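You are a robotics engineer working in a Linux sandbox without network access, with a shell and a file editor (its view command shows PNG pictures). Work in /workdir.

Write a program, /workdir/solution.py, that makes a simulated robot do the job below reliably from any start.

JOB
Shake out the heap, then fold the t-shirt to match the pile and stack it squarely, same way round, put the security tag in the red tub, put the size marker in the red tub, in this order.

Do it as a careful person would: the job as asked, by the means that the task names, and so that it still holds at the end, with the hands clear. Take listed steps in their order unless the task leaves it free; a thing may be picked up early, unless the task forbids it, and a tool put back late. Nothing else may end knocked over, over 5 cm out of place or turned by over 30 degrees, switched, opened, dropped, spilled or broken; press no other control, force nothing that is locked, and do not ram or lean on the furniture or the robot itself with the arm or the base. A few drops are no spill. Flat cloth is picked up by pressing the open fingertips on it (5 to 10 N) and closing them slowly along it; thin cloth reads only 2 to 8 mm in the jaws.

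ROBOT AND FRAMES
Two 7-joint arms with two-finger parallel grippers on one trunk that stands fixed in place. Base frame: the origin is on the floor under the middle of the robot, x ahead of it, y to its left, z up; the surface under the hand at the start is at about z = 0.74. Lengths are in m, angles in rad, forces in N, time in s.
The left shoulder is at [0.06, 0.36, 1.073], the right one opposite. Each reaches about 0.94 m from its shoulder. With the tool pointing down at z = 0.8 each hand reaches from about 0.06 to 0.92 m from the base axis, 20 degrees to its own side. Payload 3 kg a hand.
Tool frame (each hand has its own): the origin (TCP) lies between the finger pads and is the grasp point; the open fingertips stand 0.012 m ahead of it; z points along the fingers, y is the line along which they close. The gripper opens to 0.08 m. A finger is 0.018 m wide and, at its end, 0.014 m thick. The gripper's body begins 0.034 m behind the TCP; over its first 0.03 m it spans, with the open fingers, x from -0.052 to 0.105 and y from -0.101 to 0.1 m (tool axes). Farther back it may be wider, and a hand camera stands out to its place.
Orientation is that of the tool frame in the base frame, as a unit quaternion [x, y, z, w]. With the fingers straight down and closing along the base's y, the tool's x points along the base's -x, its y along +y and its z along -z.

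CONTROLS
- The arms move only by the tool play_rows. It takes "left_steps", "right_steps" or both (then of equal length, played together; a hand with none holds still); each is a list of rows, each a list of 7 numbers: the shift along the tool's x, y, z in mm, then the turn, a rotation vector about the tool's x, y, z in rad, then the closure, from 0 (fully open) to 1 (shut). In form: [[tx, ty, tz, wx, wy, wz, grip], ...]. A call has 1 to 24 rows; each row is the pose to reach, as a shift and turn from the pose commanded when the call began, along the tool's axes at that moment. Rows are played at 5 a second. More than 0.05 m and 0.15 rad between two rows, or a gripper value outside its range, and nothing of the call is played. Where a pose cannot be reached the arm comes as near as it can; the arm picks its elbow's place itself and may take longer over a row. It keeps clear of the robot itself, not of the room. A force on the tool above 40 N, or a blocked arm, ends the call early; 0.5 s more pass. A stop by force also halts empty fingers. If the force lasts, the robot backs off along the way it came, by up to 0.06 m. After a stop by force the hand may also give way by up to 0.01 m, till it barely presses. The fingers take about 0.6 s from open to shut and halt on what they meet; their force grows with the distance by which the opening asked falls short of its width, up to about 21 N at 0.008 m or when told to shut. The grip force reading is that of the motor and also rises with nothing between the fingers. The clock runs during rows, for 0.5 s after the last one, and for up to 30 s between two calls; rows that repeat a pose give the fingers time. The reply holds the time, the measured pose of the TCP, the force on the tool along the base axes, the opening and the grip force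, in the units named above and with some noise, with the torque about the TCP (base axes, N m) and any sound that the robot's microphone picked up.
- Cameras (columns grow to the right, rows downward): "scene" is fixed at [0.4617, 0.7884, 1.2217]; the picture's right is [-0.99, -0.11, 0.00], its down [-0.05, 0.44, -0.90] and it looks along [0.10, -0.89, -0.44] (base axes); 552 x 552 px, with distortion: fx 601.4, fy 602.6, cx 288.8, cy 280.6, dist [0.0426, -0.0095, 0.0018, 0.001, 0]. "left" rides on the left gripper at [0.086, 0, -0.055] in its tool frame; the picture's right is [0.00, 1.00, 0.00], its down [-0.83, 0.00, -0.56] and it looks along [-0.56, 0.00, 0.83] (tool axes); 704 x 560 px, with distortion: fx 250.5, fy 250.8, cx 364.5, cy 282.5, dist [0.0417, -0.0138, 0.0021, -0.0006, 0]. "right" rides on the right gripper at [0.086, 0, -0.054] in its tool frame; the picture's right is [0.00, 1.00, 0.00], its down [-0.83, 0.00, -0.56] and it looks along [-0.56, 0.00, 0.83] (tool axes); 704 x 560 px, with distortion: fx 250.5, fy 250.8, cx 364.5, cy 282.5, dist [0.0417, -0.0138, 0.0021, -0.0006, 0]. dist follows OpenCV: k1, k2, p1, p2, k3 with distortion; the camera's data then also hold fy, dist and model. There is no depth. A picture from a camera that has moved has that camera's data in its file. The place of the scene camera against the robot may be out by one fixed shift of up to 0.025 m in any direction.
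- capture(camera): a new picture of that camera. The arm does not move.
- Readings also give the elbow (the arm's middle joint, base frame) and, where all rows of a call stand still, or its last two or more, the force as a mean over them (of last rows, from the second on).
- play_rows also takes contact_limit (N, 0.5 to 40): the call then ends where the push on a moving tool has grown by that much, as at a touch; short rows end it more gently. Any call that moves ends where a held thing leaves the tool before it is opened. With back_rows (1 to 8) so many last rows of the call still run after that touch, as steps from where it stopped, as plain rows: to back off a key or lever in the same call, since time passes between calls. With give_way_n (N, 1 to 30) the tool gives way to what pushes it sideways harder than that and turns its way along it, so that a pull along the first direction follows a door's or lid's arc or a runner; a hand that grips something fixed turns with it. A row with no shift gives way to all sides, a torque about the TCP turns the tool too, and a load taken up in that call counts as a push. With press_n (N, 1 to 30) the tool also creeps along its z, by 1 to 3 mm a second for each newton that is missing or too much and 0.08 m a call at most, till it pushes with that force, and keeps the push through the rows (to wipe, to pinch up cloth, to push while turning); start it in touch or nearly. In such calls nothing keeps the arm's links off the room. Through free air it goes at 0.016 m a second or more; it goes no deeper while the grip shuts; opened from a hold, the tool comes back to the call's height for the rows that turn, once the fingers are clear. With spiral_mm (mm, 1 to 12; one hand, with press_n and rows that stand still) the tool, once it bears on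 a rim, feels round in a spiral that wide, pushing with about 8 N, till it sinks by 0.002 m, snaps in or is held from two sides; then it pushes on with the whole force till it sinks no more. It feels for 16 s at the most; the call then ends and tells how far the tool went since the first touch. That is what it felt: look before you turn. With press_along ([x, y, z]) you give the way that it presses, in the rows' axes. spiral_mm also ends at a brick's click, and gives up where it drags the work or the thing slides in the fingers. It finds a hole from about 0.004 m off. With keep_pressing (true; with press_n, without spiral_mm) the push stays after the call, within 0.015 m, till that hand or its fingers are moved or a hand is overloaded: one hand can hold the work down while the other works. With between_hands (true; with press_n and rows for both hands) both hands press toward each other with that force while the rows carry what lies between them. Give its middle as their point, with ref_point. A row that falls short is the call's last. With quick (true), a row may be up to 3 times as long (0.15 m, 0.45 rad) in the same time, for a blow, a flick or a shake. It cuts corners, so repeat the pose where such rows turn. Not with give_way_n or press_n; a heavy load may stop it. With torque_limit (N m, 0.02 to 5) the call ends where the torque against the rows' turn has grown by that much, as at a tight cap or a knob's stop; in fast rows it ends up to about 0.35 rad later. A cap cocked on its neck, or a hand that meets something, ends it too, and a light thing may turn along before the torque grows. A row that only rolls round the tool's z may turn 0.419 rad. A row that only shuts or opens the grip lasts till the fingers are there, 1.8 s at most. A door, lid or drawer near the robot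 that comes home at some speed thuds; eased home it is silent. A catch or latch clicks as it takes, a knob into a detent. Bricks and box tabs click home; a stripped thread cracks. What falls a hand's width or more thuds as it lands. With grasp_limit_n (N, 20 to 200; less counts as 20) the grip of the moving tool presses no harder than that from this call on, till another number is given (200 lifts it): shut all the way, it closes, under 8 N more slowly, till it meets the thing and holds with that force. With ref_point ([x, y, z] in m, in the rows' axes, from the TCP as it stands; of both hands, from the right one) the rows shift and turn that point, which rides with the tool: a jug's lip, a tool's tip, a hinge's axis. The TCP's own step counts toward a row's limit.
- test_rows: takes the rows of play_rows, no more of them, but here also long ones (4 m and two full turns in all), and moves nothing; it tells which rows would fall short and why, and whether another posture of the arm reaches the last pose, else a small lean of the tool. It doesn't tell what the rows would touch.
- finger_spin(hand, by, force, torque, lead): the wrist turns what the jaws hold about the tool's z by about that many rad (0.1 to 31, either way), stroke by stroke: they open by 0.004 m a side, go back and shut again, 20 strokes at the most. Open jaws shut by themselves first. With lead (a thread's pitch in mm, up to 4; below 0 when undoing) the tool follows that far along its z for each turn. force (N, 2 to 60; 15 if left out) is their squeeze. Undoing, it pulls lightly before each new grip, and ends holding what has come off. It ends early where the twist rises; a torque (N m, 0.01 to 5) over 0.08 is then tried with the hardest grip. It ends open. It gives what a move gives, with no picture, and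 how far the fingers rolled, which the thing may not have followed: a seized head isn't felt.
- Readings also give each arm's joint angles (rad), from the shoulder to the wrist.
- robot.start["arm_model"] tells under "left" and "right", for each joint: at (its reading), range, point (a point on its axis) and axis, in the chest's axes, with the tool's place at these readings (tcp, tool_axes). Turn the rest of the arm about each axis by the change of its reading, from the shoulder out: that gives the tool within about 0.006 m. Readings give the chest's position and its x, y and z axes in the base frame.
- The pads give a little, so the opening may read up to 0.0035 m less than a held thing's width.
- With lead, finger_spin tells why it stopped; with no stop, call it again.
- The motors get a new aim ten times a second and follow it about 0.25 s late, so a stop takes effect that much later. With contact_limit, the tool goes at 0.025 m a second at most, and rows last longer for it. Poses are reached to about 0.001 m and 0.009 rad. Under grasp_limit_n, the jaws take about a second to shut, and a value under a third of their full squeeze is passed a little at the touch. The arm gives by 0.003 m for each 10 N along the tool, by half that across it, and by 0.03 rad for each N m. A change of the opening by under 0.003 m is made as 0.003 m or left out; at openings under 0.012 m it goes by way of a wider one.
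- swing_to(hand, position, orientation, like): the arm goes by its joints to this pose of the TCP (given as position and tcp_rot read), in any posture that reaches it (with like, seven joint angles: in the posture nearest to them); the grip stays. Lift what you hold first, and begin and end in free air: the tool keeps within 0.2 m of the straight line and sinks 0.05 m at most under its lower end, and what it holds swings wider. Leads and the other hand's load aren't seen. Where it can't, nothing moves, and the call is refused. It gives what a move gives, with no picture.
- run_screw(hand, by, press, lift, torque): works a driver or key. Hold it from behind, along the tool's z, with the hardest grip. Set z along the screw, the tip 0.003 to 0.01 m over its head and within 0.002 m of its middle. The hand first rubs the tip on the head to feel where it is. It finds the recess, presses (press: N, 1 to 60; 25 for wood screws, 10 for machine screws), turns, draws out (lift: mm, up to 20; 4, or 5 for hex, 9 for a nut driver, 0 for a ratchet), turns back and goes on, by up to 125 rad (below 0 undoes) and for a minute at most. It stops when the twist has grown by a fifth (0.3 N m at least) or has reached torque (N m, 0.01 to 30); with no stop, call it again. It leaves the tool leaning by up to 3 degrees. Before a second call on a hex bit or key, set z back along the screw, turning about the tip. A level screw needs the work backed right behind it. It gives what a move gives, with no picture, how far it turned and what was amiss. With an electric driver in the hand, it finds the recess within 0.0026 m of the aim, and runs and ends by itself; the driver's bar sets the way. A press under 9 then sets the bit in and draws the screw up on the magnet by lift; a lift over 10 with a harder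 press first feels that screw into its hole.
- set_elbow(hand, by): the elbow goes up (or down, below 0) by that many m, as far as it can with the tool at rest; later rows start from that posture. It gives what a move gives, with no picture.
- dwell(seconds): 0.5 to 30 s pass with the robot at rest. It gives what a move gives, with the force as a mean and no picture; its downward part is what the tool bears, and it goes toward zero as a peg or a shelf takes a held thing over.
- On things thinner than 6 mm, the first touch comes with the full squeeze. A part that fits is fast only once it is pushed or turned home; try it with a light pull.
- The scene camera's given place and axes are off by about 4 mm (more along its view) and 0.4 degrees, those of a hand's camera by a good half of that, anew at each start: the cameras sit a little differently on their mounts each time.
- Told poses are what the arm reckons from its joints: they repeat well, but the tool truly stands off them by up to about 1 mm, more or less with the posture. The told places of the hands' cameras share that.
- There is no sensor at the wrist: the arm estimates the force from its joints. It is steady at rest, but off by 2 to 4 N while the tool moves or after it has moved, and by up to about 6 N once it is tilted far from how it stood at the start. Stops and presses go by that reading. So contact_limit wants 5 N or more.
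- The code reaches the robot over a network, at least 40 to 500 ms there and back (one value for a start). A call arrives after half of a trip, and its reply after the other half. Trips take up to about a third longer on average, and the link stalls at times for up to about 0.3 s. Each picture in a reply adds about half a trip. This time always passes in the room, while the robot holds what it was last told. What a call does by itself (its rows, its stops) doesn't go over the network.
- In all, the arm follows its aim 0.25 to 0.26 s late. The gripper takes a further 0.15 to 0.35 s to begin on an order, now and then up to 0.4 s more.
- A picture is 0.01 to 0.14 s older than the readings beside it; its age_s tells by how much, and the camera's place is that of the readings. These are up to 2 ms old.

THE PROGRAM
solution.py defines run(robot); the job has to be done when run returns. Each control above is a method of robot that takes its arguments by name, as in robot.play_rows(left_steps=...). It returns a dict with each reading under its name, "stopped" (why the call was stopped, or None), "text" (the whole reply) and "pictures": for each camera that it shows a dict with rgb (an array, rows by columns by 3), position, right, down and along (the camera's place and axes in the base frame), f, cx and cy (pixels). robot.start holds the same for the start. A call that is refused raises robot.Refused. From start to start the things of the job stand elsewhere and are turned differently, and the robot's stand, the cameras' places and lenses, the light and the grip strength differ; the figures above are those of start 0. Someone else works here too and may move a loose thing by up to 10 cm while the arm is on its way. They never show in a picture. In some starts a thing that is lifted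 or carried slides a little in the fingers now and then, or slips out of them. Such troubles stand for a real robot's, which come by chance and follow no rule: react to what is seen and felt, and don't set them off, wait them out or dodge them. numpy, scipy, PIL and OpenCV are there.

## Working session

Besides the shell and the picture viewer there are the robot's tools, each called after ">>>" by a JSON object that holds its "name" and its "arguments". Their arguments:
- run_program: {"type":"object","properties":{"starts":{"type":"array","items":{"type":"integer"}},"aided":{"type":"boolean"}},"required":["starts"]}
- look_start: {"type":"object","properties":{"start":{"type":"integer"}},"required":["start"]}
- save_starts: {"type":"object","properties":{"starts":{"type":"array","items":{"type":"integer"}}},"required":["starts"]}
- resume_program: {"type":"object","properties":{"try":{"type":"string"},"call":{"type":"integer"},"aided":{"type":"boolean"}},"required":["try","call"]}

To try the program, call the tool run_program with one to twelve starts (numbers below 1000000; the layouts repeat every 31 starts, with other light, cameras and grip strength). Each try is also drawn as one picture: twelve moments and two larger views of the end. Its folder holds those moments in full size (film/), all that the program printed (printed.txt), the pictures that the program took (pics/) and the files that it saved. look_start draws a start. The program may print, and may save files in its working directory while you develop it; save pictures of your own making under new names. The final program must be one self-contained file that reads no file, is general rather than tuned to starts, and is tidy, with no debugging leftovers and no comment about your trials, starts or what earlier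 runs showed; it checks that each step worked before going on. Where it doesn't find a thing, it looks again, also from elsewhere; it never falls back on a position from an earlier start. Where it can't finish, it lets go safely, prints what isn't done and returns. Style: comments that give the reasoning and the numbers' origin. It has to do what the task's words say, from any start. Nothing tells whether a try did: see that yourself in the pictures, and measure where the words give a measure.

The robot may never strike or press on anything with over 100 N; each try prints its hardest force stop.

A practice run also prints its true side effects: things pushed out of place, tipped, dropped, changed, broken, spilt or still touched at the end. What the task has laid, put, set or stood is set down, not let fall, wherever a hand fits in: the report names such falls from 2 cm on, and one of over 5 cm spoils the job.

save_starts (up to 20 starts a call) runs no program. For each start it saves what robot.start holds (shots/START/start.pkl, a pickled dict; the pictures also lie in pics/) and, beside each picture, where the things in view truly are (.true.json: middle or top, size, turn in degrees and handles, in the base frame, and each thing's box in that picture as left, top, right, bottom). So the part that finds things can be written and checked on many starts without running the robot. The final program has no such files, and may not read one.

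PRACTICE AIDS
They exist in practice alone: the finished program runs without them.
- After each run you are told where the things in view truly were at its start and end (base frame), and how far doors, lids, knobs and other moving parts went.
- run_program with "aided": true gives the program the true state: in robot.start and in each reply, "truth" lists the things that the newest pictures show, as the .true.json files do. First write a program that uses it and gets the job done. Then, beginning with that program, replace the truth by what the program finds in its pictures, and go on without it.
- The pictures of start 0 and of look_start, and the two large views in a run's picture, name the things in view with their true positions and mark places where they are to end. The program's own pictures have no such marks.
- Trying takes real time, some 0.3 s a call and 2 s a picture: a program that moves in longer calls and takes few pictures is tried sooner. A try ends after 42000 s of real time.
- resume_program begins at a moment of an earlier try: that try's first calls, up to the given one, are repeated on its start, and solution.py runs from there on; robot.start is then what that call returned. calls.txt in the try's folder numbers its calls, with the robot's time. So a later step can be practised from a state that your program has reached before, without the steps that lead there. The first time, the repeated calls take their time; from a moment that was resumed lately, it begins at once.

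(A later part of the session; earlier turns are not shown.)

```bash
cd /workdir && cat src/b_vision.py
```

```text
# ---------------------------------------------------------------- seeing

# The shirt, lying flat, is 0.31 wide at the hem, 0.48 from sleeve tip to sleeve tip and 0.415 from hem to neck.
BODY_HALF = 0.165  # half its width, a little generous for the loft of a fold
PACKET_HALF = 0.09  # folded, it is to match the pile's 0.19 by 0.23; it spreads a little when it is laid down,
PACKET_LENGTH = 0.22  # and the collar adds to its length


def project(picture, points):
    """The pixels at which points appear, with OpenCV's lens model. Points that can't be seen go far outside."""
    offset = np.asarray(points, float) - picture["position"]
    depth = offset @ picture["along"]
    x = offset @ picture["right"] / np.maximum(depth, 1e-3)
    y = offset @ picture["down"] / np.maximum(depth, 1e-3)
    k1, k2, p1, p2, k3 = picture["dist"]
    r2 = np.minimum(x * x + y * y, 3.6)  # the picture's corners; farther out the polynomial folds back
    radial = 1 + k1 * r2 + k2 * r2 ** 2 + k3 * r2 ** 3
    u = picture["f"] * (x * radial + 2 * p1 * x * y + p2 * (r2 + 2 * x * x)) + picture["cx"]
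    v = picture["fy"] * (y * radial + p1 * (r2 + 2 * y * y) + 2 * p2 * x * y) + picture["cy"]
    return np.where(((depth > 0.01) & (r2 < 3.6))[..., None], np.stack([u, v], -1), -1e4)


class TopView:
    """A picture redrawn as a map of the level plane at height z, so that lengths and angles can be read off."""

    def __init__(self, picture, centre, half, z=TABLE_Z + 0.004, cell=0.002, angle=0.0):
        self.cell = cell
        self.axes = np.array([heading(angle), left_of(heading(angle))])
        steps = [np.arange(-h, h, cell) for h in half]
        self.xy = centre + np.stack(np.meshgrid(*steps, indexing="ij"), -1) @ self.axes
        points = np.concatenate([self.xy, np.full(self.xy.shape[:2] + (1,), z)], -1)
        uv = project(picture, points).astype(np.float32)
        self.rgb = cv2.remap(picture["rgb"], uv[..., 0], uv[..., 1], cv2.INTER_LINEAR).astype(np.float32)
        self.seen = ((uv > 1) & (uv < np.array(picture["rgb"].shape[1::-1]) - 2)).all(-1)

    def channels(self):
        return np.moveaxis(cv2.GaussianBlur(self.rgb, (0, 0), 0.7), -1, 0)

    def blue(self):
        """Shirt cloth. Ratios of colours hold in any light; the 20 keeps the grain of black parts out."""
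        r, g, b = self.channels()
        return ((b - r) / (b + r + 20) > 0.03) & (b > 1.08 * g)

    def region(self, corners):
        cells = (corners - self.xy[0, 0]) @ self.axes.T / self.cell
        mask = np.zeros(self.xy.shape[:2], np.uint8)
        return cv2.fillConvexPoly(mask, cv2.convexHull(np.round(cells[:, ::-1]).astype(np.int32)), 1) > 0

    def blobs(self, mask, least):
        """The mask's connected patches of at least this area, the largest first."""
        mask = cv2.morphologyEx(mask.astype(np.uint8), cv2.MORPH_OPEN, np.ones((3, 3), np.uint8))
        count, labels, stats, _ = cv2.connectedComponentsWithStats(mask)
        order = sorted(range(1, count), key=lambda k: -stats[k, cv2.CC_STAT_AREA])
        return [labels == k for k in order if stats[k, cv2.CC_STAT_AREA] * self.cell ** 2 >= least]


class Box:
    """The smallest rectangle round some points. `along` is its long direction, taken away from the robot."""

    def __init__(self, points):
        centre, size, degrees = cv2.minAreaRect(points.astype(np.float32))
        self.centre, self.centroid = np.array(centre), points.mean(0)
        along = heading(np.radians(degrees) + (np.pi / 2 if size[1] > size[0] else 0))
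        self.along = along if along[0] >= 0 else -along
        self.across = left_of(self.along)
        self.long, self.wide = max(size), min(size)

    def corners(self, margin=0.0):
        return np.array([self.centre + i * (self.long / 2 + margin) * self.along
                         + j * (self.wide / 2 + margin) * self.across for i in (-1, 1) for j in (-1, 1)])

    def outside(self, points):
        """How far points lie outside the rectangle; below 0 within it."""
        offset = points - self.centre
        return np.maximum(abs(offset @ self.along) - self.long / 2, abs(offset @ self.across) - self.wide / 2)


def find_pile(picture):
    """The pile is as blue as the heap, but covers 0.04 square metres and fills its rectangle, as no heap does."""
    view = TopView(picture, np.array([0.62, 0.1]), (0.3, 0.45), PILE_TOP)
    best, best_fill = None, 0.85
    for blob in view.blobs(view.blue(), 0.03):
        box = Box(view.xy[blob])
        fill = blob.sum() * view.cell ** 2 / (box.long * box.wide)
        if fill > best_fill and box.long < 0.28:
            best, best_fill = box, fill
    return best


class Cloth:
    """The shirt as it lies on the free part of the table, left of the pile.

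    `cover` tells for each point of the outline which share of a disk of radius 0.05 round it is cloth: a half at a
    straight edge, a quarter at a square corner, less at a tip. Where it is low, a pinch takes only that corner.
    """

    def __init__(self, picture, pile, edge, z=TABLE_Z + 0.004):
        self.edge = edge
        self.view = view = TopView(picture, np.array([0.62, 0.45]), (0.36, 0.55), z)
        # Leave out all that the pile hides from this camera; its two shirts lie up to 0.018 out of line.
        eye, rim = np.array(picture["position"]), pile.corners(0.018)
        seen_at = [eye[:2] + (rim - eye[:2]) * (eye[2] - z) / (eye[2] - h) for h in (TABLE_Z, PILE_TOP)]
        self.on_pile = view.region(np.vstack(seen_at))
        blobs = view.blobs(view.blue() & ~self.on_pile & (view.xy[..., 1] > pile.centre[1]), 0.004)
        if not blobs:
            raise Mishap("the shirt is not in view")
        self.mask = blobs[0]
        self.points = view.xy[self.mask]
        self.area = len(self.points) * view.cell ** 2
        contours = cv2.findContours(self.mask.astype(np.uint8), cv2.RETR_EXTERNAL, cv2.CHAIN_APPROX_NONE)[0]
        columns, rows = max(contours, key=len)[:, 0].T
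        disk = cv2.getStructuringElement(cv2.MORPH_ELLIPSE, (51, 51)).astype(np.float32)
        cover = cv2.filter2D(self.mask.astype(np.float32), -1, disk / disk.sum(), borderType=cv2.BORDER_CONSTANT)
        cut = cv2.dilate(self.on_pile.astype(np.uint8), np.ones((7, 7), np.uint8))[rows, columns] > 0
        self.outline = view.xy[rows, columns][~cut]
        self.cover = cover[rows, columns][~cut]

    def best(self, score):
        return self.outline[np.argmax(score)]

    def corner(self, direction, near=None):
        """The corner that stands out most in a direction; with `near`, within about 0.05 of that place."""
        astray = 0 if near is None else 3 * np.maximum(length(self.outline - near) - 0.05, 0)
        return self.best(self.outline @ unit(direction) - 0.05 * self.cover - astray)

    def inward(self, point):
        return unit(self.points[length(self.points - point) < 0.05].mean(0) - point)


# A template gives, for places `up` from the middle of the shape's lower edge and `side` to either side of its
# axis, how much it matters that there is cloth, and how much that there is none.


def hem_template(up, side):
    """A straight hem with two square corners, to within 0.004."""
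    cloth = (up > 0.004) & (up < 0.09) & (side < 0.14)
    table = (up > -0.035) & (side < 0.185) & (up < 0.06) & ((up < -0.004) | (side > 0.162))
    return cloth, table


def half_template(up, side):
    """The shirt folded in half. Only the crease and its two corners are sure; the sleeves lie as they fell."""
    depth = np.clip(np.minimum(up, BODY_HALF - side) / 0.02, -1, 1) * ((abs(up) < 0.04) & (side < 0.2))
    return np.maximum(depth, 0) + 0.2 * ((up > 0.04) & (up < 0.17) & (side < 0.12)), np.maximum(-depth, 0)


def packet_template(up, side):
    """The folded shirt. The edges are soft over 0.02, so that a packet of another size is still centred."""
    off = abs(up - PACKET_LENGTH / 2)
    depth = np.clip(np.minimum(PACKET_LENGTH / 2 - off, PACKET_HALF - side) / 0.02, -1, 1)
    depth *= (off < 0.16) & (side < 0.14)
    return np.maximum(depth, 0), np.maximum(-depth, 0)


class Fit:
    """Where a template fits the cloth best, tried at these angles and turned about the point `middle` up its axis.

    `misfit` is the area that disagrees, as a share of the template's.
    """

    def __init__(self, cloth, template, angles, middle):
        cell = 2 * cloth.view.cell
        xy = cloth.view.xy[::2, ::2]
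        covered = cloth.mask[::2, ::2]
        # Beyond the table's edge cloth hangs down out of sight, so that its absence counts for little.
        bare = (~covered & ~cloth.on_pile[::2, ::2]) * np.interp(cloth.edge - xy[..., 0], (0, 0.04), (1, 0.3))
        grid = np.stack(np.meshgrid(*[cell * np.arange(-85, 86)] * 2, indexing="ij"), -1)

        def overlap(mask, weights):
            return cv2.filter2D(mask.astype(np.float32), -1, weights.astype(np.float32), borderType=cv2.BORDER_CONSTANT)

        self.misfit = np.inf
        for angle in angles:
            up, side = heading(angle), left_of(heading(angle))
            inside, around = template(middle + grid @ up, abs(grid @ side))
            cost = (overlap(bare, inside) + overlap(covered, around)) / inside.sum()
            cost += overlap(covered, inside) < 0.7 * inside.sum()  # or the hidden area behind the pile would fit
            if cost.min() < self.misfit:
                self.misfit, self.up, self.side = float(cost.min()), up, side
                self.origin = xy.reshape(-1, 2)[cost.argmin()] - middle * up

    def point(self, up, side=0.0):
        return self.origin + up * self.up + side * self.side

    def local(self, points):
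        return (points - self.origin) @ self.up, (points - self.origin) @ self.side


def fit_hem(cloth):
    """The hem of a shirt that was laid down by its sleeves, toward the far right."""
    return Fit(cloth, hem_template, np.arange(-1.0, 0.25, 0.04), 0.03)


def find_neck(picture, near, up):
    """The middle of the neck of the flat shirt, from the collar's right tip (the left may hang off the table).

    That tip stands 0.016 above the middle of the neck and 0.057 beside it.
    """
    view = TopView(picture, near, (0.09, 0.12), angle=bearing(up))
    blobs = view.blobs(view.blue(), 0.005)
    if not blobs:
        raise Mishap("the collar is not in view")
    points = view.xy[blobs[0]]
    tip = points[np.argmax(points @ (up - 0.15 * left_of(up)))]
    return tip - 0.016 * up + 0.057 * left_of(up)


def front_neckline(picture, neck, up, z=TABLE_Z + 0.006):
    """How plainly the seam of the front neckline shows, and where its lowest point is.

    Only the front has a dark, round seam that dips 31 to 70 mm below the top edge. It is some 8 % darker than
    the cloth beside it; grain and soft wrinkles give about 1 %. The map's cells are millimetres.
    """
    view = TopView(picture, neck, (0.13, 0.1), z, 0.001, bearing(up))
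    blue = view.blue()
    light = cv2.GaussianBlur(np.log(view.rgb.sum(-1) + 30), (0, 0), 1.0)
    dark = cv2.morphologyEx(light, cv2.MORPH_BLACKHAT, np.ones((9, 1), np.uint8))
    dark *= cv2.erode(blue.astype(np.uint8), np.ones((9, 9), np.uint8))
    rows = np.arange(len(blue))[:, None]
    depth = np.where(blue, rows, 0).max(0) - rows
    seam = np.zeros_like(dark)
    # Try arcs 72 mm wide with radii of 26 to 55 mm; an arc counts for as dark as 70 % of its points are.
    for bend in (0.009, 0.012, 0.015, 0.019):
        for tilt in np.linspace(-0.36, 0.36, 7):
            along = [np.roll(dark, (-round(bend * d * d + tilt * d), -d), (0, 1)) for d in range(-36, 37, 4)]
            seam = np.maximum(seam, np.percentile(along, 30, axis=0))
    seam *= (depth > 31) & (depth < 70) & (abs((view.xy - neck) @ left_of(up)) < 0.055)
    return seam.max(), view.xy.reshape(-1, 2)[seam.argmax()]


def find_edge(picture, near, within):
    """The x of the table's front edge: the farthest line across the view along all of which the colour changes.

    Nearer lines belong to the floor and the robot's stand.
    """
    view = TopView(picture, np.array([near, picture["position"][1]]), (within, 0.2), TABLE_Z, 0.001)
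    step = length(cv2.Sobel(np.log(cv2.GaussianBlur(view.rgb, (0, 0), 1.0) + 20), -1, 0, 1))
    bare = cv2.dilate((view.blue() | ~view.seen).astype(np.uint8), np.ones((11, 11), np.uint8)) == 0
    lines = np.array([np.percentile(row[free], 25) if free.sum() > 100 else 0 for row, free in zip(step, bare)])
    farthest = np.flatnonzero(lines > 0.4 * lines.max()).max(initial=0)
    return view.xy[np.argmax(np.where(abs(np.arange(len(lines)) - farthest) < 6, lines, 0)), 0, 0]


def boxes(view, mask, long, wide):
    """Rectangles round those patches of the mask whose sides lie in these ranges."""
    found = [Box(view.xy[blob]) for blob in view.blobs(mask, 0.3 * long[0] * wide[0])]
    return [box for box in found if long[0] < box.long < long[1] and wide[0] < box.wide < wide[1]]


def find_tub(picture, near):
    """A red rim of about 0.14 by 0.12."""
    view = TopView(picture, near, (0.25, 0.25), TUB_RIM)
    r, g, b = view.channels()
    return boxes(view, r > 1.5 * np.maximum(g, b) + 10, (0.11, 0.17), (0.09, 0.15))


def find_marker(picture, near):
    """A green cube of 0.02, which looks longer from aside. Closing the mask fills in its white label."""
    view = TopView(picture, near, (0.25, 0.25), TABLE_Z + 0.012, 0.001)
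    r, g, b = view.channels()
    green = (g > 1.3 * r + 5) & (g > 1.2 * b + 5)
    return boxes(view, cv2.morphologyEx(green.astype(np.uint8), cv2.MORPH_CLOSE, np.ones((19, 19), np.uint8)),
                 (0.014, 0.042), (0.012, 0.034))


def find_tag(picture, near):
    """A grey bar 0.05 long. Grey is told by being bluer than the beige table, whatever the camera's cast."""
    view = TopView(picture, near, (0.25, 0.25), TABLE_Z + 0.01, 0.001)
    r, g, b = view.channels()
    coolness = (b - r) / (b + r + 20)
    table = np.percentile(coolness[(view.xy[..., 0] > NOMINAL_EDGE) & (r > 30) & (r < 1.5 * g)], 25)
    grey = (coolness > table + 0.085) & (g < 1.25 * r) & (r > 25)
    return boxes(view, cv2.morphologyEx(grey.astype(np.uint8), cv2.MORPH_OPEN, np.ones((7, 7), np.uint8)),
                 (0.04, 0.068), (0.011, 0.036))
```

```bash
cd /workdir && sed -n 1,330p src/c_job.py
```

```text
HEM_HOLD = 0.296
PACKET_HOLD = 0.132
OVERHANG = 0.055


def swung(point, angle):
    pivot = SHOULDER["right"][:2]
    return pivot + turn(angle * UP)[:2, :2] @ (np.array(point) - pivot)


class Line:
    def __init__(self, far, direction, swing, drift=0.0, skew=0.0):
        self.far = swung(far, swing)
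        self.inward = heading(direction + swing)
        self.across = left_of(-self.inward)
        self.drift, self.skew = drift, skew

    def point(self, run, width=0.0):
        between = heading(bearing(self.across) + np.interp(run, (0.22, 0.43), (0, self.skew)))
        return self.far + run * (self.inward + self.drift * self.across) + width * between


def fit_hem(cloth):
    return Fit(cloth, hem_template, np.arange(-1.0, 0.25, 0.04), 0.03)


class Job:
    def __init__(self, robot):
        self.arms = Arms(robot)
        self.pile = None
        self.left_turn = 0.0
        self.picked_at = None
        self.set_edge(NOMINAL_EDGE)

    def set_edge(self, edge):
        self.edge = edge
        swing = -max(edge - NOMINAL_EDGE - 0.005, 0) / 0.72
        self.station = swung([0.445, 0.40], swing)
        self.wide_line = Line([0.665, 0.24], 2.741, swing, drift=0.08)
        self.hem_line = Line([0.70, 0.25], 2.678, swing / 2, skew=0.3)
        self.fold_line = Line([0.70, 0.25], 2.678, swing / 2, drift=-0.04)

    # ---- looking ----

    def picture_from(self, position, lean=-0.25):
        here = self.arms.position("left")
        rise = [(at(here, max(here[2], 0.85)),)] * int(here[2] < 0.85)
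        self.arms.move(left=rise + [(position, reaching("left", position, tool(0, lean)), OPEN, 0.1)])
        return self.arms.look("left")

    def survey(self, y=0.55):
        return Cloth(self.picture_from(np.array([0.66, y, 1.12])), self.pile, self.edge)

    def locate_pile(self):
        guesses = [self.pile.centre] if self.pile else []
        for guess in guesses + [np.array([0.58, y]) for y in (0.1, 0.25, -0.05)]:
            for _ in range(2):
                picture = self.picture_from(at(guess + [0.07, 0], 1.07))
                pile = find_pile(picture)
                if pile is None:
                    break
                if length(pile.centre - guess) < 0.04:
                    self.pile = pile
                    log("pile", pile.centre.round(3), round(bearing(pile.along), 3), round(pile.long, 3), round(pile.wide, 3), T_pile())  #dev
                    return picture
                guess = pile.centre
        raise Mishap("the pile was not found")

    def pile_left(self):
        return self.pile.corners()[:, 1].max()

    # ---- single moves ----

    def park_right(self):
        self.arms.swing("right", [0.45, -0.28, 1.05], FINGERS_DOWN, [0, 0, 0, 2.2, 0, 0.95, 0])

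    def ready_right(self, angle=0.65):
        position = at(SHOULDER["right"][:2] + 0.66 * heading(angle), 0.99)
        self.arms.swing("right", position, stretched_right(position, 0.6), [angle - 0.1, 0.6, 0, 1.8, -0.3, 0.3, -2.7])

    def pinch(self, hand, xy, rot, gap, floor=TABLE_Z):
        arms, grip, back = self.arms, opening(gap), -rot[:, 2]
        edge = 0.009 * np.sign(np.round(rot[2, 0], 2)) * rot[:, 0]
        touch = at(xy, floor + 0.004) + 0.012 * back + edge
        arms.move(**{hand: [(touch + 0.1 * back, rot, grip, 0.1), (touch + 0.025 * back,),
                            (touch + 0.003 * back, None, None, 0.012)]})
        here = arms.position(hand)
        arms.play({hand: [(here, rot, grip)] * 4 + [(here, rot, SHUT)]}, press_n=7,
                  press_along=list(map(float, rot.T @ -UP)))
        log("pinch", hand[0], T_what(xy), f"g{arms.gap(hand) * 1000:.1f}")  #dev
        if DRY: return True  #dev
        return 0.001 < arms.gap(hand) < 0.02

    def pinch_left(self, xy, closing, gap=0.04, later=0.0, travel=(0, 0)):
        yaw = left_yaw(xy, closing, later)
        self.left_turn = yaw + later
        return self.pinch("left", xy, left_tool(yaw, at(xy, 0.755), at(xy + travel, 0.768)), gap)

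    def right_can_pinch(self, xy):
        body = xy + np.array([[0.072, -0.08], [0.0, -0.045]])
        return (0.79 < length(xy - SHOULDER["right"][:2]) < 0.866 and length(xy - self.station) < 0.12
                and xy[0] > self.edge + 0.008 and self.pile.outside(body).min() > 0.012)

    def pinch_right(self, xy, gap):
        lean = np.interp(length(xy - SHOULDER["right"][:2]), (0.8, 0.86), (0.3, 0.6))
        return self.pinch("right", xy, stretched_right(at(xy, 0), lean), gap)

    def stroke(self, xy, shift, spin=0.0, gap=0.03, closing=None, floor=TABLE_Z):
        arms, grip = self.arms, opening(gap)
        yaw = left_yaw(xy, left_of(shift) if closing is None else closing, spin)
        rot = left_tool(yaw, at(xy, 0.755), at(xy + shift, 0.755))
        arms.move(left=[(at(xy, 0.85), rot, grip, 0.1), (at(xy, floor + 0.035),),
                        (at(xy, floor + 0.019), None, None, 0.012)])
        z = arms.position("left")[2]
        shares = [0] * 3 + list(np.linspace(0, 1, int(max(length(shift) / 0.015, abs(spin) / 0.05)) + 2)) + [1]
        arms.play({"left": [(at(xy + k * shift, z), turn(k * spin * UP) @ rot, grip) for k in shares]},
                  press_n=7, press_along=list(map(float, rot.T @ -UP)))
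        log("stroke", xy.round(2), shift.round(2), round(spin, 2))  #dev

    def pinch_outline(self, choose, cloth=None, hold=None):
        """Pinch, with the left hand, the point of the outline that `choose` picks."""
        for attempt in range(4):
            cloth = cloth or self.survey()
            point = choose(cloth)
            inward = cloth.inward(point)
            if point[0] < self.edge + 0.004 and attempt < 2:
                on_table = cloth.points[cloth.points[:, 0] > self.edge + 0.03]
                if len(on_table):
                    self.stroke(on_table[length(on_table - point).argmin()], np.array([0.08, 0.0]))
                    cloth = None
                    continue
            if length(point - self.arms.position("right")[:2]) < 0.2:
                raise Mishap("the place to pinch is too near the other hand")
            later = 0.0
            if hold is not None:
                later = wrap(bearing(hold) - bearing(point - self.arms.position("right")[:2]))
            if self.pinch_left(point + (0.014 + 0.004 * attempt) * inward, inward, later=later):
                return point
            self.arms.move(left=[(None, None, 0.4)])
            cloth = None
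        raise Mishap("the cloth could not be pinched")

    def shake(self, xy, drop):
        top = at(xy, TABLE_Z + drop + 0.04)
        rot = reaching("left", top + 0.02 * UP, tool(-0.6))
        here = self.arms.position("left")
        self.arms.move(left=[(at(here, max(here[2], 0.9)), None, None, 0.05), (top, rot, None, 0.08)])
        self.arms.play({"left": [(top + dz * UP, rot, SHUT) for dz in (-0.1, -0.1, 0.02, 0.02, -0.1, -0.1, 0, 0, 0, 0)]},
                       quick=True)
        self.check_hold("left")

    def check_hold(self, *hands):
        if DRY: return  #dev
        for hand in hands:
            if self.arms.gap(hand) < 0.0008:
                raise Mishap(f"the shirt slipped from the {hand} hand")

    def shake_and_trail(self, drop):
        start = np.array([0.56, min(self.pile_left() + 0.06, 0.3)])
        way = unit(np.array([0.1, 1.0]))
        self.shake(start, drop)
        end = at(start + (drop + 0.07) * way, 0.77)
        self.arms.move(left=[(at(start + 0.11 * way, TABLE_Z + drop - 0.02),),
                             (end - at(0.03 * way, 0), reaching("left", end, tool(-0.6)), None, 0.06), (end,),
                             (None, None, 0.35)])
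        return end[:2]

    def shake_and_take_far_end(self):
        for _ in range(3):
            released = self.shake_and_trail(0.49)
            end = self.pinch_outline(lambda cloth: cloth.best(length(cloth.outline - released) - 0.15 * cloth.cover))
            if length(end - released) > 0.38:
                return

    def hand_over(self):
        arms = self.arms
        meet = np.array([0.55, 0.36, 0.975])
        out = unit(meet[:2] - SHOULDER["right"][:2])
        giving, taking = tool(bearing(out) - np.pi, 0.9), stretched_right(meet, 1.1)
        grasp = meet + 0.018 * giving[:, 2] - 0.016 * UP + 0.004 * taking[:, 2]
        back = -at(out, 0)
        arms.move(left=[(meet, giving, None, 0.05), (None,)],
                  right=[(grasp + 0.2 * back + 0.03 * UP, taking, 0.2, 0.05), (grasp + 0.1 * back, None, None, 0.1)])
        arms.move(right=[(grasp + 0.04 * back,), (grasp, None, None, 0.02), (None, None, SHUT)])
        log("handover", f"g{arms.gap('right') * 1000:.1f}")  #dev
        self.check_hold("right")
        arms.move(left=[(None, None, 0.4)])
        arms.move(left=[(meet - 0.07 * giving[:, 2],), ([0.63, 0.56, 1.1], tool(-1.0), OPEN, 0.1)])

    def move_right(self, position, pace=0.03):
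        position = np.array(position)
        self.arms.move(right=[(position, stretched_right(position), None, pace)])

    # ---- the shirt between both hands ----

    def pair_pose(self, line, run, z, width):
        right, left = at(line.point(run), z), at(line.point(run, width), z)
        return (right, stretched_right(right), SHUT), (left, reaching("left", left, tool(self.left_turn)), SHUT)

    def pair_to(self, line, width, *stops, pace=0.045):
        poses = [self.pair_pose(line, run, z, width) for run, z in stops]
        self.arms.move(right=[(*right, pace) for right, _ in poses], left=[(*left, pace) for _, left in poses])

    def lift_pair(self, width):
        arms = self.arms
        right, left = self.pair_pose(self.hem_line, 0.22, 1.19, width)
        lifted = {hand: at(arms.position(hand), max(arms.position(hand)[2], 0.88)) for hand in SHOULDER}
        arms.move(right=[(lifted["right"], None, None, 0.06), (*right, 0.06)],
                  left=[(lifted["left"], None, None, 0.06), (*left, 0.06)])
        self.check_hold("left", "right")

    def pull_taut(self):
        """Lift the shirt by both hands and part them till it is taut. Returns the width to hold it at."""
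        arms = self.arms
        apart = lambda: length(arms.position("left") - arms.position("right"))
        start = np.clip(apart() - 0.04, 0.22, 0.35)
        self.lift_pair(start)
        if DRY: return 0.41  #dev
        widths = np.arange(start + 0.006, 0.42, 0.006)
        arms.play({"left": [self.pair_pose(self.hem_line, 0.22, 1.19, w)[1] for w in widths]}, contact_limit=5)
        log("taut", round(start, 2), round(apart(), 3), "stop" * bool(arms.state["stopped"]))  #dev
        self.check_hold("left", "right")
        return max(0.22, apart() - (0.03 if arms.state["stopped"] else 0.005))

    def lay(self, line, width, runs, heights):
        shares = np.linspace(0, 1, 14)[1:]
        self.pair_to(line, width, *[(np.interp(k, (0, 1), runs), np.interp(k ** 1.25, (0, 1), heights)) for k in shares],
                     pace=0.048)

    def release(self, **wipes):
        arms = self.arms
        arms.move(**{hand: [(None, None, 0.72)] for hand in wipes})
        ends = {hand: arms.position(hand) + at(wipe, 0) for hand, wipe in wipes.items()}
        arms.move(**{hand: [(end, None, None, 0.012), (end - 0.09 * arms.rotation(hand)[:, 2],)]
                     for hand, end in ends.items()})

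    def put_down_left(self, wipe):
        here = self.arms.position("left")
        rot = reaching("left", at(here, 0.77), tool(self.left_turn))
        self.arms.move(left=[(at(here, 0.768 + 0.1 * np.hypot(*rot[:2, 2])), rot, None, 0.03)])
        self.release(left=wipe)

    def drop_right(self):
        arms = self.arms
        arms.move(right=[(None, None, 0.4)])
        here = arms.position("right")
        back = here - 0.05 * arms.rotation("right")[:, 2]
        clear = at(here[:2] - 0.13 * unit((here - SHOULDER["right"])[:2]), 0.95)
        arms.move(right=[(back, None, None, 0.03), (clear, stretched_right(clear, 0.25), None, 0.07)])
        self.ready_right()

    def lay_by_hem(self):
        line, width = self.hem_line, HEM_HOLD
        self.lift_pair(width)
        self.pair_to(line, width, *[(0.44, 1.19)] * 4, (0.43, 1.05))
        T_force("both")  #dev
        self.lay(line, width, (0.43, 0.012), (1.05, 0.802))
        self.arms.look("scene")  #dev
        self.check_hold("left", "right")

    def put_down_hem(self):
        line = self.hem_line
        right, _ = self.pair_pose(line, 0.012, 0.78 if self.pile_left() < 0.22 else 0.802, HEM_HOLD)
        _, left = self.pair_pose(line, 0.0, 0.768, HEM_HOLD)
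        self.arms.move(right=[(*right, 0.02)], left=[(*left, 0.02)])
        self.release(left=-0.025 * line.inward, right=0.025 * heading(-0.9))
        self.move_right([0.55, 0.05, 0.98], 0.07)
        self.park_right()

    def lay_wide(self):
        line, width = self.wide_line, self.pull_taut()
        self.pair_to(line, width, (0.34, 1.19), (0.34, 1.19), (0.34, 1.19), (0.33, 1.10))
        self.lay(line, width, (0.33, 0.0), (1.10, 0.83))
        self.put_down_left(0.02 * line.across)
        return width

    # ---- step 1: shake out and open out ----

    def lift_heap(self):
        for z in (0.812, 0.79, 0.77):
            picture = self.picture_from(np.array([0.72, self.pile.centre[1] + 0.3, 1.1]))
            centre = Cloth(picture, self.pile, self.edge, 0.785).points.mean(0)
            log("heap", centre.round(3), T_shirt())  #dev
            self.arms.move(left=[(at(centre, 0.9), reaching("left", at(centre, 0.9), tool()), 0.3, 0.1),
                                 (at(centre, z), None, None, 0.03), (None, None, SHUT)])
            if self.arms.gap("left") > 0.001:
                return
            self.arms.move(left=[(None, None, 0.3)])
        raise Mishap("the heap could not be gripped")

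    def pinch_diagonal(self):
        self.shake(np.array([0.62, 0.7]), 0.5)
        self.ready_right(1.0)
        self.hand_over()
        self.move_right([0.54, 0.28, 0.93])
        T_force("right")  #dev
        held = self.arms.position("right")[:2]
        self.pinch_outline(lambda cloth: cloth.best(length(cloth.outline - held) - 0.1 * cloth.cover
                                                    - (cloth.outline[:, 1] < 0.45)), None, self.hem_line.across)

    def lay_wide_and_look(self):
        line = self.wide_line
        width = self.lay_wide()
        cloth = self.survey()
        across, depth = (cloth.points - line.far) @ line.across, (cloth.points - line.far) @ line.inward
        right, left = (depth[abs(across - a) < 0.03].max(initial=0) for a in (0.08, width - 0.08))
        misfit = fit_hem(cloth).misfit
        log("wide area", round(cloth.area, 3), "depths", round(right, 2), round(left, 2), "hem", round(misfit, 3))  #dev
        return cloth, misfit < 0.012 and min(right, left) > 0.15

    def open_out(self):
        line = self.wide_line

        def near_left(cloth):
            return cloth.corner(line.inward + 0.9 * line.across)

        def deepest(cloth):
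            return cloth.best(cloth.outline @ line.inward - 0.5 * cloth.cover)

        for _ in range(5):
            T_cap()  #dev
            self.pinch_diagonal()
            cloth, spread = self.lay_wide_and_look()
            blunt = cloth.cover[length(cloth.outline - near_left(cloth)).argmin()] > 0.35
            if not spread and not blunt:
                self.pinch_outline(near_left, cloth, self.hem_line.across)
                _, spread = self.lay_wide_and_look()
            self.drop_right()
            if spread:
```

```bash
cd /workdir && sed -n 330,647p src/c_job.py
```

```text
            if spread:
                return
            self.park_right()
            if blunt:
                log("blunt")  #dev
                self.pinch_outline(deepest)
            else:
                self.pinch_outline(near_left)
                self.shake_and_take_far_end()
        raise Mishap("the shirt did not open out")

    def take_hem(self):
        for _ in range(6):
            cloth = self.survey()
            fit = fit_hem(cloth)
            right, left = (cloth.corner(side * fit.side - fit.up, fit.point(0, 0.15 * side)) for side in (-1, 1))
            log("hem", round(fit.misfit, 3), right.round(3), left.round(3))  #dev
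            if fit.misfit > 0.06:
                raise Mishap("the hem does not lie free")
            across = unit(left - right)
            up = -left_of(across)
            spot = right + 0.013 * up + 0.012 * across
            shift = self.station - spot
            if self.right_can_pinch(spot):
                if self.pinch_right(spot, 0.036):
                    break
                self.release(right=np.zeros(2))
                self.ready_right()
            elif shift @ across > 0.015 and spot[0] > self.edge + 0.008:
                self.stroke(left + 0.025 * (up - across), (shift @ across + 0.005) * across)
            elif shift @ up > 0:
                self.stroke(right + 0.07 * up + 0.03 * across, shift + 0.01 * up)
            else:
                self.stroke(right + 0.025 * (up + across), shift)
        else:
            raise Mishap("the right hem corner could not be pinched")
        later = wrap(bearing(self.hem_line.across) - bearing(across))
        for inset in (0.013, 0.02):
            if self.pinch_left(left + inset * up - 0.012 * across, up, 0.036, later):
                return
            self.release(left=np.zeros(2))
        raise Mishap("the left hem corner could not be pinched")

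    # ---- step 2: fold ----

    def fold_in_half(self):
        line = self.fold_line
        arc = [(0.012 + 0.32 * (1 - np.cos(a)) / 2, np.interp(a, (0, np.pi), (0.802, 0.778)) + 0.12 * np.sin(a))
               for a in np.linspace(0, np.pi, 17)]
        self.pair_to(line, HEM_HOLD, *arc[1:11])
        picture = self.arms.look("right")
        neck = find_neck(picture, line.point(0.385, HEM_HOLD / 2), line.inward)
        front, _ = front_neckline(picture, neck - 0.02 * line.inward, line.inward)
        log("seams", round(float(front), 3), T_face(), "seen", neck.round(3), "nominal", line.point(0.385, HEM_HOLD / 2).round(3))  #dev
        if front > 0.04 and not ANYFACE:
            self.pair_to(line, HEM_HOLD, *arc[9::-1])
            self.put_down_hem()
            return False
        direction = bearing(line.inward) + 0.01
        far = neck - (arc[-1][0] + 0.065) * heading(direction) + HEM_HOLD / 2 * left_of(heading(direction))
        self.pair_to(Line(far, direction, 0.0), HEM_HOLD, *arc[11:])
        self.check_hold("left", "right")
        self.release(left=0.035 * line.inward, right=0.035 * line.inward)
        self.move_right([0.5, 0.15, 0.98], 0.07)
        self.park_right()
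        return True

    def draw_onto_table(self):
        for _ in range(5):
            cloth = self.survey(0.5)
            fit = Fit(cloth, half_template, np.pi + np.arange(-0.7, 0.4, 0.02), 0.08)
            skew, size = wrap(bearing(fit.up) - np.pi), fit.local(cloth.points)[0].max()
            log("fit", round(fit.misfit, 3), fit.point(0.21).round(3), round(skew, 2), "size", round(size, 3), "area", round(cloth.area, 3))  #dev
            if fit.misfit > 0.08 or not 0.2 < size < 0.26:
                raise Mishap("the shirt is not folded in half")
            overhang = self.edge - min(fit.point(0.2, BODY_HALF)[0], fit.point(size, 0.05)[0])
            crowding = 0.036 - min(self.pile.outside(fit.point(*corner)) for corner in ((0.035, 0.2), (0.13, 0.245)))
            if overhang < 0.003 and crowding < 0.008:
                return cloth, fit
            spin = np.clip(-skew, -0.35, 0.35)
            shift = np.array([max(overhang + 0.02 - 0.1 * spin, 0.005), max(crowding + 0.01 + 0.08 * spin, 0.01)])
            self.stroke(fit.point(0.05, -0.02), shift, spin, FULL_GAP, fit.side, TABLE_Z + 0.004)
        raise Mishap("the shirt could not be drawn onto the table")

    def carry_over(self, travel, height, low):
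        start = self.arms.position("left")
        angles = np.linspace(0, np.pi, max(7, int(length(travel) / 0.018)))[1:]
        self.arms.move(left=[(at(start[:2] + travel * (1 - np.cos(a)) / 2,
                                 np.interp(a, (0, np.pi), (start[2], low)) + height * np.sin(a)),) for a in angles])
        self.check_hold("left")

    def carry_edge(self, edge, out, travel, height, low=0.768):
        for inset in (0.014, 0.019, 0.024):
            if self.pinch_left(edge - inset * out, out, 0.03, travel=travel):
                break
            self.release(left=np.zeros(2))
        else:
            raise Mishap("an edge could not be pinched")
        self.carry_over(travel, height, low)
        self.release(left=min(0.045, 0.4 * length(travel) + 0.01) * unit(travel))

    def fold_sides(self, cloth, fit):
        up, side = fit.local(cloth.points)
        tips = [side[np.argmax(np.where(abs(sign * side - 0.055) < 0.035, up + 0.15 * sign * side, 0))] for sign in (1, -1)]
        fit.hem = fit.point(0, np.clip(np.mean(tips), -0.015, 0.015))
        half = PACKET_HALF - 0.009
        for sign, low in ((1, 0.773), (-1, 0.784)):
            out = sign * fit.side
            up, side = fit.local(cloth.points)
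            cuff = cloth.points[np.argmax(np.where((up > 0.075) & (up < 0.12), sign * side, 0))]
            depth = sign * fit.local(cuff)[1] - half
            slack = np.interp(depth + half, (0.183, 0.197), (0.013, 0))
            self.carry_edge(cuff, out, -(2 * depth - 0.047 + slack) * out, 0.55 * depth - 0.006, low)
            cloth = self.survey(0.5)
            up, side = fit.local(cloth.outline)
            log("profile", sign, round(depth, 3), round(half, 3), [int(1000 * (sign * side)[abs(up - h) < 0.015].max(initial=-0.1)) for h in (0.02, 0.07, 0.12, 0.17)])  #dev
            edge = (sign * side)[(up > 0.05) & (up < 0.17)].max(initial=0)
            if edge > 0.125:
                raise Mishap("a sleeve did not fold in")
            half -= np.clip(0.7 * (edge - PACKET_HALF), -0.02, 0.02)

    # ---- step 3: stack ----

    def push_to_edge(self):
        goal_y, size = max(0.455, self.pile_left() + 0.125), None
        for _ in range(6):
            picture = self.picture_from(np.array([self.edge + 0.14, goal_y, 1.03]))
            self.set_edge(find_edge(picture, self.edge, 0.015))
            cloth = Cloth(picture, self.pile, self.edge, TABLE_Z + 0.012)
            fit = Fit(cloth, packet_template, np.pi + np.arange(-0.7, 0.5, 0.02), PACKET_LENGTH / 2)
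            up, side = fit.local(cloth.points)
            held = abs(abs(side) - PACKET_HOLD / 2) < 0.015
            if fit.misfit > 0.15 or not held.any():
                raise Mishap("the folds have come undone")
            fold, top = np.percentile(up[held], (1, 99))
            size = size or top - fold
            end, skew = fit.point(fold + size), wrap(bearing(fit.up) - np.pi)
            goal = np.array([self.edge - OVERHANG, goal_y])
            log("packet", round(fit.misfit, 3), "skew", round(skew, 2), "size", round(top - fold, 3), round(np.ptp(side), 3), "off", (end - goal).round(3), "edge", round(self.edge, 3))  #dev
            if abs(skew) < 0.07 and abs(end[0] - goal[0]) < 0.008 and abs(end[1] - goal[1]) < 0.015:
                return end, skew, fit.point(fold)[0] - self.edge
            contact = end - 0.115 * fit.up
            self.stroke(contact, goal + [0.115, 0] - contact, -skew, FULL_GAP, fit.side, TABLE_Z + 0.008)
        raise Mishap("the folded shirt could not be slid to the table's edge")

    def packet_pose(self, hand, xy, z, yaw=0.0, pitch=0.0, apart=PACKET_HOLD):
        return at(xy + SIDE[hand] * apart / 2 * left_of(heading(yaw)), z), splayed(hand, yaw, pitch)

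    def carry_packet(self, grip, *stops, apart=PACKET_HOLD):
        self.arms.move(**{hand: [(*self.packet_pose(hand, *stop[:4], apart), grip, stop[4]) for stop in stops] for hand in SIDE})

    def take_packet(self, end):
        arms = self.arms

        def at_edge(inward, z, pace=0.012):
            return np.array([self.edge + inward, end[1]]), z, 0.0, 1.0, pace

        arms.move(left=[([0.55, 0.6, 1.05], tool(-0.8), OPEN, 0.1)])
        for hand, like in (("right", [1.75, 1.1, -0.7, 1.4, -0.8, 0.2, 0.65]), ("left", [-2.15, 1.25, 0.85, 2.65, -0.3, -0.1, -3.0])):
            for inward, z, apart in ((-0.05, 0.86, 0.22), (-0.03, 0.88, 0.2), (-0.01, 0.86, 0.28), (0.02, 0.9, 0.24), (-0.04, 0.83, 0.18)):
                try:
                    arms.swing(hand, *self.packet_pose(hand, *at_edge(inward, z)[:4], apart), like)
                    break
                except Mishap:
                    log("refused", hand)  #dev
                    continue
            else:
                raise Mishap(f"the {hand} arm found no way to the table's edge")
        self.carry_packet(OPEN, at_edge(-0.055, 0.84, 0.03), at_edge(-0.055, 0.8, 0.03), at_edge(-0.049, 0.764, 0.02))
        arms.look("left")  #dev
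        self.carry_packet(OPEN, at_edge(-0.03, 0.749), at_edge(-0.015, 0.751), at_edge(0.001, 0.765), at_edge(0.002, 0.785),
                          at_edge(0.016, 0.799))
        arms.look("left")  #dev
        arms.move(**{hand: [(None, None, SHUT)] for hand in SIDE})
        log("packet gaps", arms.gap("left"), arms.gap("right"))  #dev
        for hand in SIDE:
            if arms.gap(hand) < 0.0055:
                deeper = arms.position(hand) + 0.012 * arms.rotation(hand)[:, 2]
                arms.move(**{hand: [(None, None, opening(0.04))]})
                arms.move(**{hand: [(deeper, None, None, 0.006), (None, None, SHUT)]})
                log("again", hand, arms.gap(hand))  #dev
        self.check_hold("left", "right")

    def lay_on_pile(self, end, skew, drop):
        arms, pile = self.arms, self.pile
        start = np.array([self.edge, end[1]])
        landing = np.array([-(drop + OVERHANG + 0.015) / 2, 0.012])

        def over_pile(along, above, pace=0.02, pitch=0.0):
            return pile.centre + along * pile.along - 0.004 * pile.across, PILE_TOP + above, bearing(pile.along) - skew, pitch, pace

        self.carry_packet(SHUT, (start + [0.03, -0.01], 0.86, 0.0, 0.65, 0.02), (start + [0.04, -0.04], 0.95, 0.0, 0.3, 0.02),
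                          (start + [0.04, -0.08], 1.03, 0.0, 0.1, 0.03), *[over_pile(-0.09, 0.265, 0.03)] * 2)
        arc = [landing + (drop - 0.013) * heading(angle) for angle in np.linspace(1.8, 0.18, 9)]
        along, above = arc[-1] + [0.016, 0]
        self.carry_packet(SHUT, *[over_pile(arc[0][0], 0.225, 0.015)] * 3)
        T_snap(arms, "hang")  #dev
        self.check_hold("left", "right")
        self.carry_packet(SHUT, *[over_pile(*point, 0.016) for point in arc], over_pile(along, above, 0.008))
        T_snap(arms, "laid")  #dev
        self.carry_packet(opening(0.036), over_pile(along, above))
        self.carry_packet(opening(0.036), over_pile(along + 0.072, 0.035, 0.012, 0.15), over_pile(along + 0.072, 0.1, 0.04, 0.15),
                          apart=PACKET_HOLD + 0.018)
        arms.move(right=[(arms.position("right") + [-0.08, -0.12, 0.08],)])
        self.park_right()
        T_snap(arms, "wiped")  #dev
        strokes = [over_pile(0.03, 0.09, 0.04, 0.15), over_pile(0.045, 0.044, 0.02, 0.15), over_pile(0.12, 0.032, 0.012, 0.15),
                   over_pile(0.12, 0.13, 0.04, 0.15)]
        arms.move(left=[(*self.packet_pose("left", *stop[:4], apart=0.01), opening(0.014), stop[4]) for stop in strokes])
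        self.home_left()

    def stack_flaw(self):
        pile = self.pile
        view = TopView(self.picture_from(at(pile.centre + [0.07, 0], 1.07)), pile.centre, (0.2, 0.2), PILE_TOP + 0.005)
        blobs = view.blobs(view.blue(), 0.02)
        if not blobs:
            return "the pile is not where it was"
        points = view.xy[blobs[0]]
        box, beyond = Box(points), pile.outside(points).max()
        fill = len(points) * view.cell ** 2 / (box.long * box.wide)
        neck = pile.centre + 0.07 * pile.along
        front, seam = front_neckline(self.picture_from(at(neck + [0.04, 0], 0.97)), neck, pile.along, PILE_TOP + 0.025)
        astray = seam - (pile.centre + 0.042 * pile.along)
        log("stack", round(beyond, 3), round(box.long, 3), round(box.wide, 3), round(fill, 2), "seam", round(float(front), 3), np.round([astray @ pile.along, astray @ pile.across], 3))  #dev
        self.arms.move(left=[([0.6, 0.6, 1.15], None, None, 0.1)])
        T_snap(self.arms, "end")  #dev
        if beyond > 0.033 or fill < 0.85:
            return "the shirt does not lie squarely on the pile"
        if front < 0.045 or max(abs(astray @ pile.along), abs(astray @ pile.across)) > 0.027:
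            return "the collar does not show in the middle on top"
        return None

    def lift_off_pile(self):
        for along in (0.03, 0.0, 0.06):
            if self.pinch("left", self.pile.centre + along * self.pile.along, tool(-0.6), 0.05, PILE_TOP + 0.008):
                return self.arms.move(left=[(at(self.arms.position("left"), 1.1), None, None, 0.03)])
            self.release(left=np.zeros(2))
        raise Mishap("the shirt is neither on the pile nor beside it")

    def home_left(self, y=0.4):
        self.arms.swing("left", [0.6, y, 1.12], tool(0, -0.25), [-0.05, 0.4, 0, 1.4, 0, 1.6, -0.05])

    def let_go(self):
        arms = self.arms
        holder = next((hand for hand in SIDE if arms.grip[hand] == SHUT and arms.gap(hand) > 0.0008), None)
        arms.move(**{hand: [(None, None, min(arms.grip[hand], 0.5))] for hand in SIDE if hand != holder})
        backs = {hand: arms.position(hand) - 0.04 * arms.rotation(hand)[:, 2] for hand in SIDE}
        arms.move(**{hand: [(back, None, None, 0.02), (at(back, max(back[2], 0.95)),)] for hand, back in backs.items()})
        if holder == "right":
            self.home_left(0.75)
            for position in (at(arms.position("right"), 1.2), [0.5, 0.43, 1.2], [0.5, 0.43, 1.0], [0.55, 0.36, 0.81]):
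                self.move_right(position, 0.045)
            self.drop_right()
        self.park_right()
        self.home_left()
        if holder == "left":
            arms.move(left=[(at(self.shake_and_trail(0.49), 0.9),)])

    def fold(self):
        for _ in range(3):
            self.open_out()
            self.take_hem()
            self.lay_by_hem()
            if self.fold_in_half():
                return self.fold_sides(*self.draw_onto_table())
            self.pinch_outline(lambda cloth: cloth.corner(0.3 * self.hem_line.inward + self.hem_line.across))
        raise Mishap("the shirt does not come to lie on its front")

    def stack(self):
        self.locate_pile()
        end, skew, drop = self.push_to_edge()
        self.take_packet(end)
        T_force("packet")  #dev
        self.lay_on_pile(end, skew, drop)

    def shake_out_heap(self):
        self.lift_heap()
        released = self.shake_and_trail(0.36)
        self.pinch_outline(lambda cloth: cloth.best(0.5 * cloth.outline[:, 0] - cloth.cover
                                                    - (length(cloth.outline - released) < 0.1)))

    def shake_out_again(self):
        try:
            cloth = self.survey(0.45)
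        except Mishap:
            cloth = None
        if cloth and cloth.area > 0.02:
            self.pinch_outline(lambda cloth: cloth.best(0.3 * cloth.outline[:, 0] - cloth.cover), cloth)
        else:
            self.lift_off_pile()
        self.shake_and_take_far_end()

    def fold_and_stack(self):
        self.park_right()
        self.locate_pile()
        self.set_edge(find_edge(self.picture_from(np.array([0.56, 0.3, 1.05])), NOMINAL_EDGE + 0.02, 0.06))
        log("edge", self.edge)  #dev
        for attempt in range(1, ATTEMPTS + 1):
            try:
                if attempt == 1:
                    self.shake_out_heap()
                else:
                    self.let_go()
                    self.shake_out_again()
                self.fold()
                self.stack()
                flaw = self.stack_flaw()
                T_force("checked")  #dev
            except Mishap as mishap:
                log("MISHAP", mishap)  #dev
                if attempt == ATTEMPTS:
                    raise
            else:
                log("flaw", flaw)  #dev
                if flaw is None:
                    return
        print(f"Not done as asked: {flaw}.")
```

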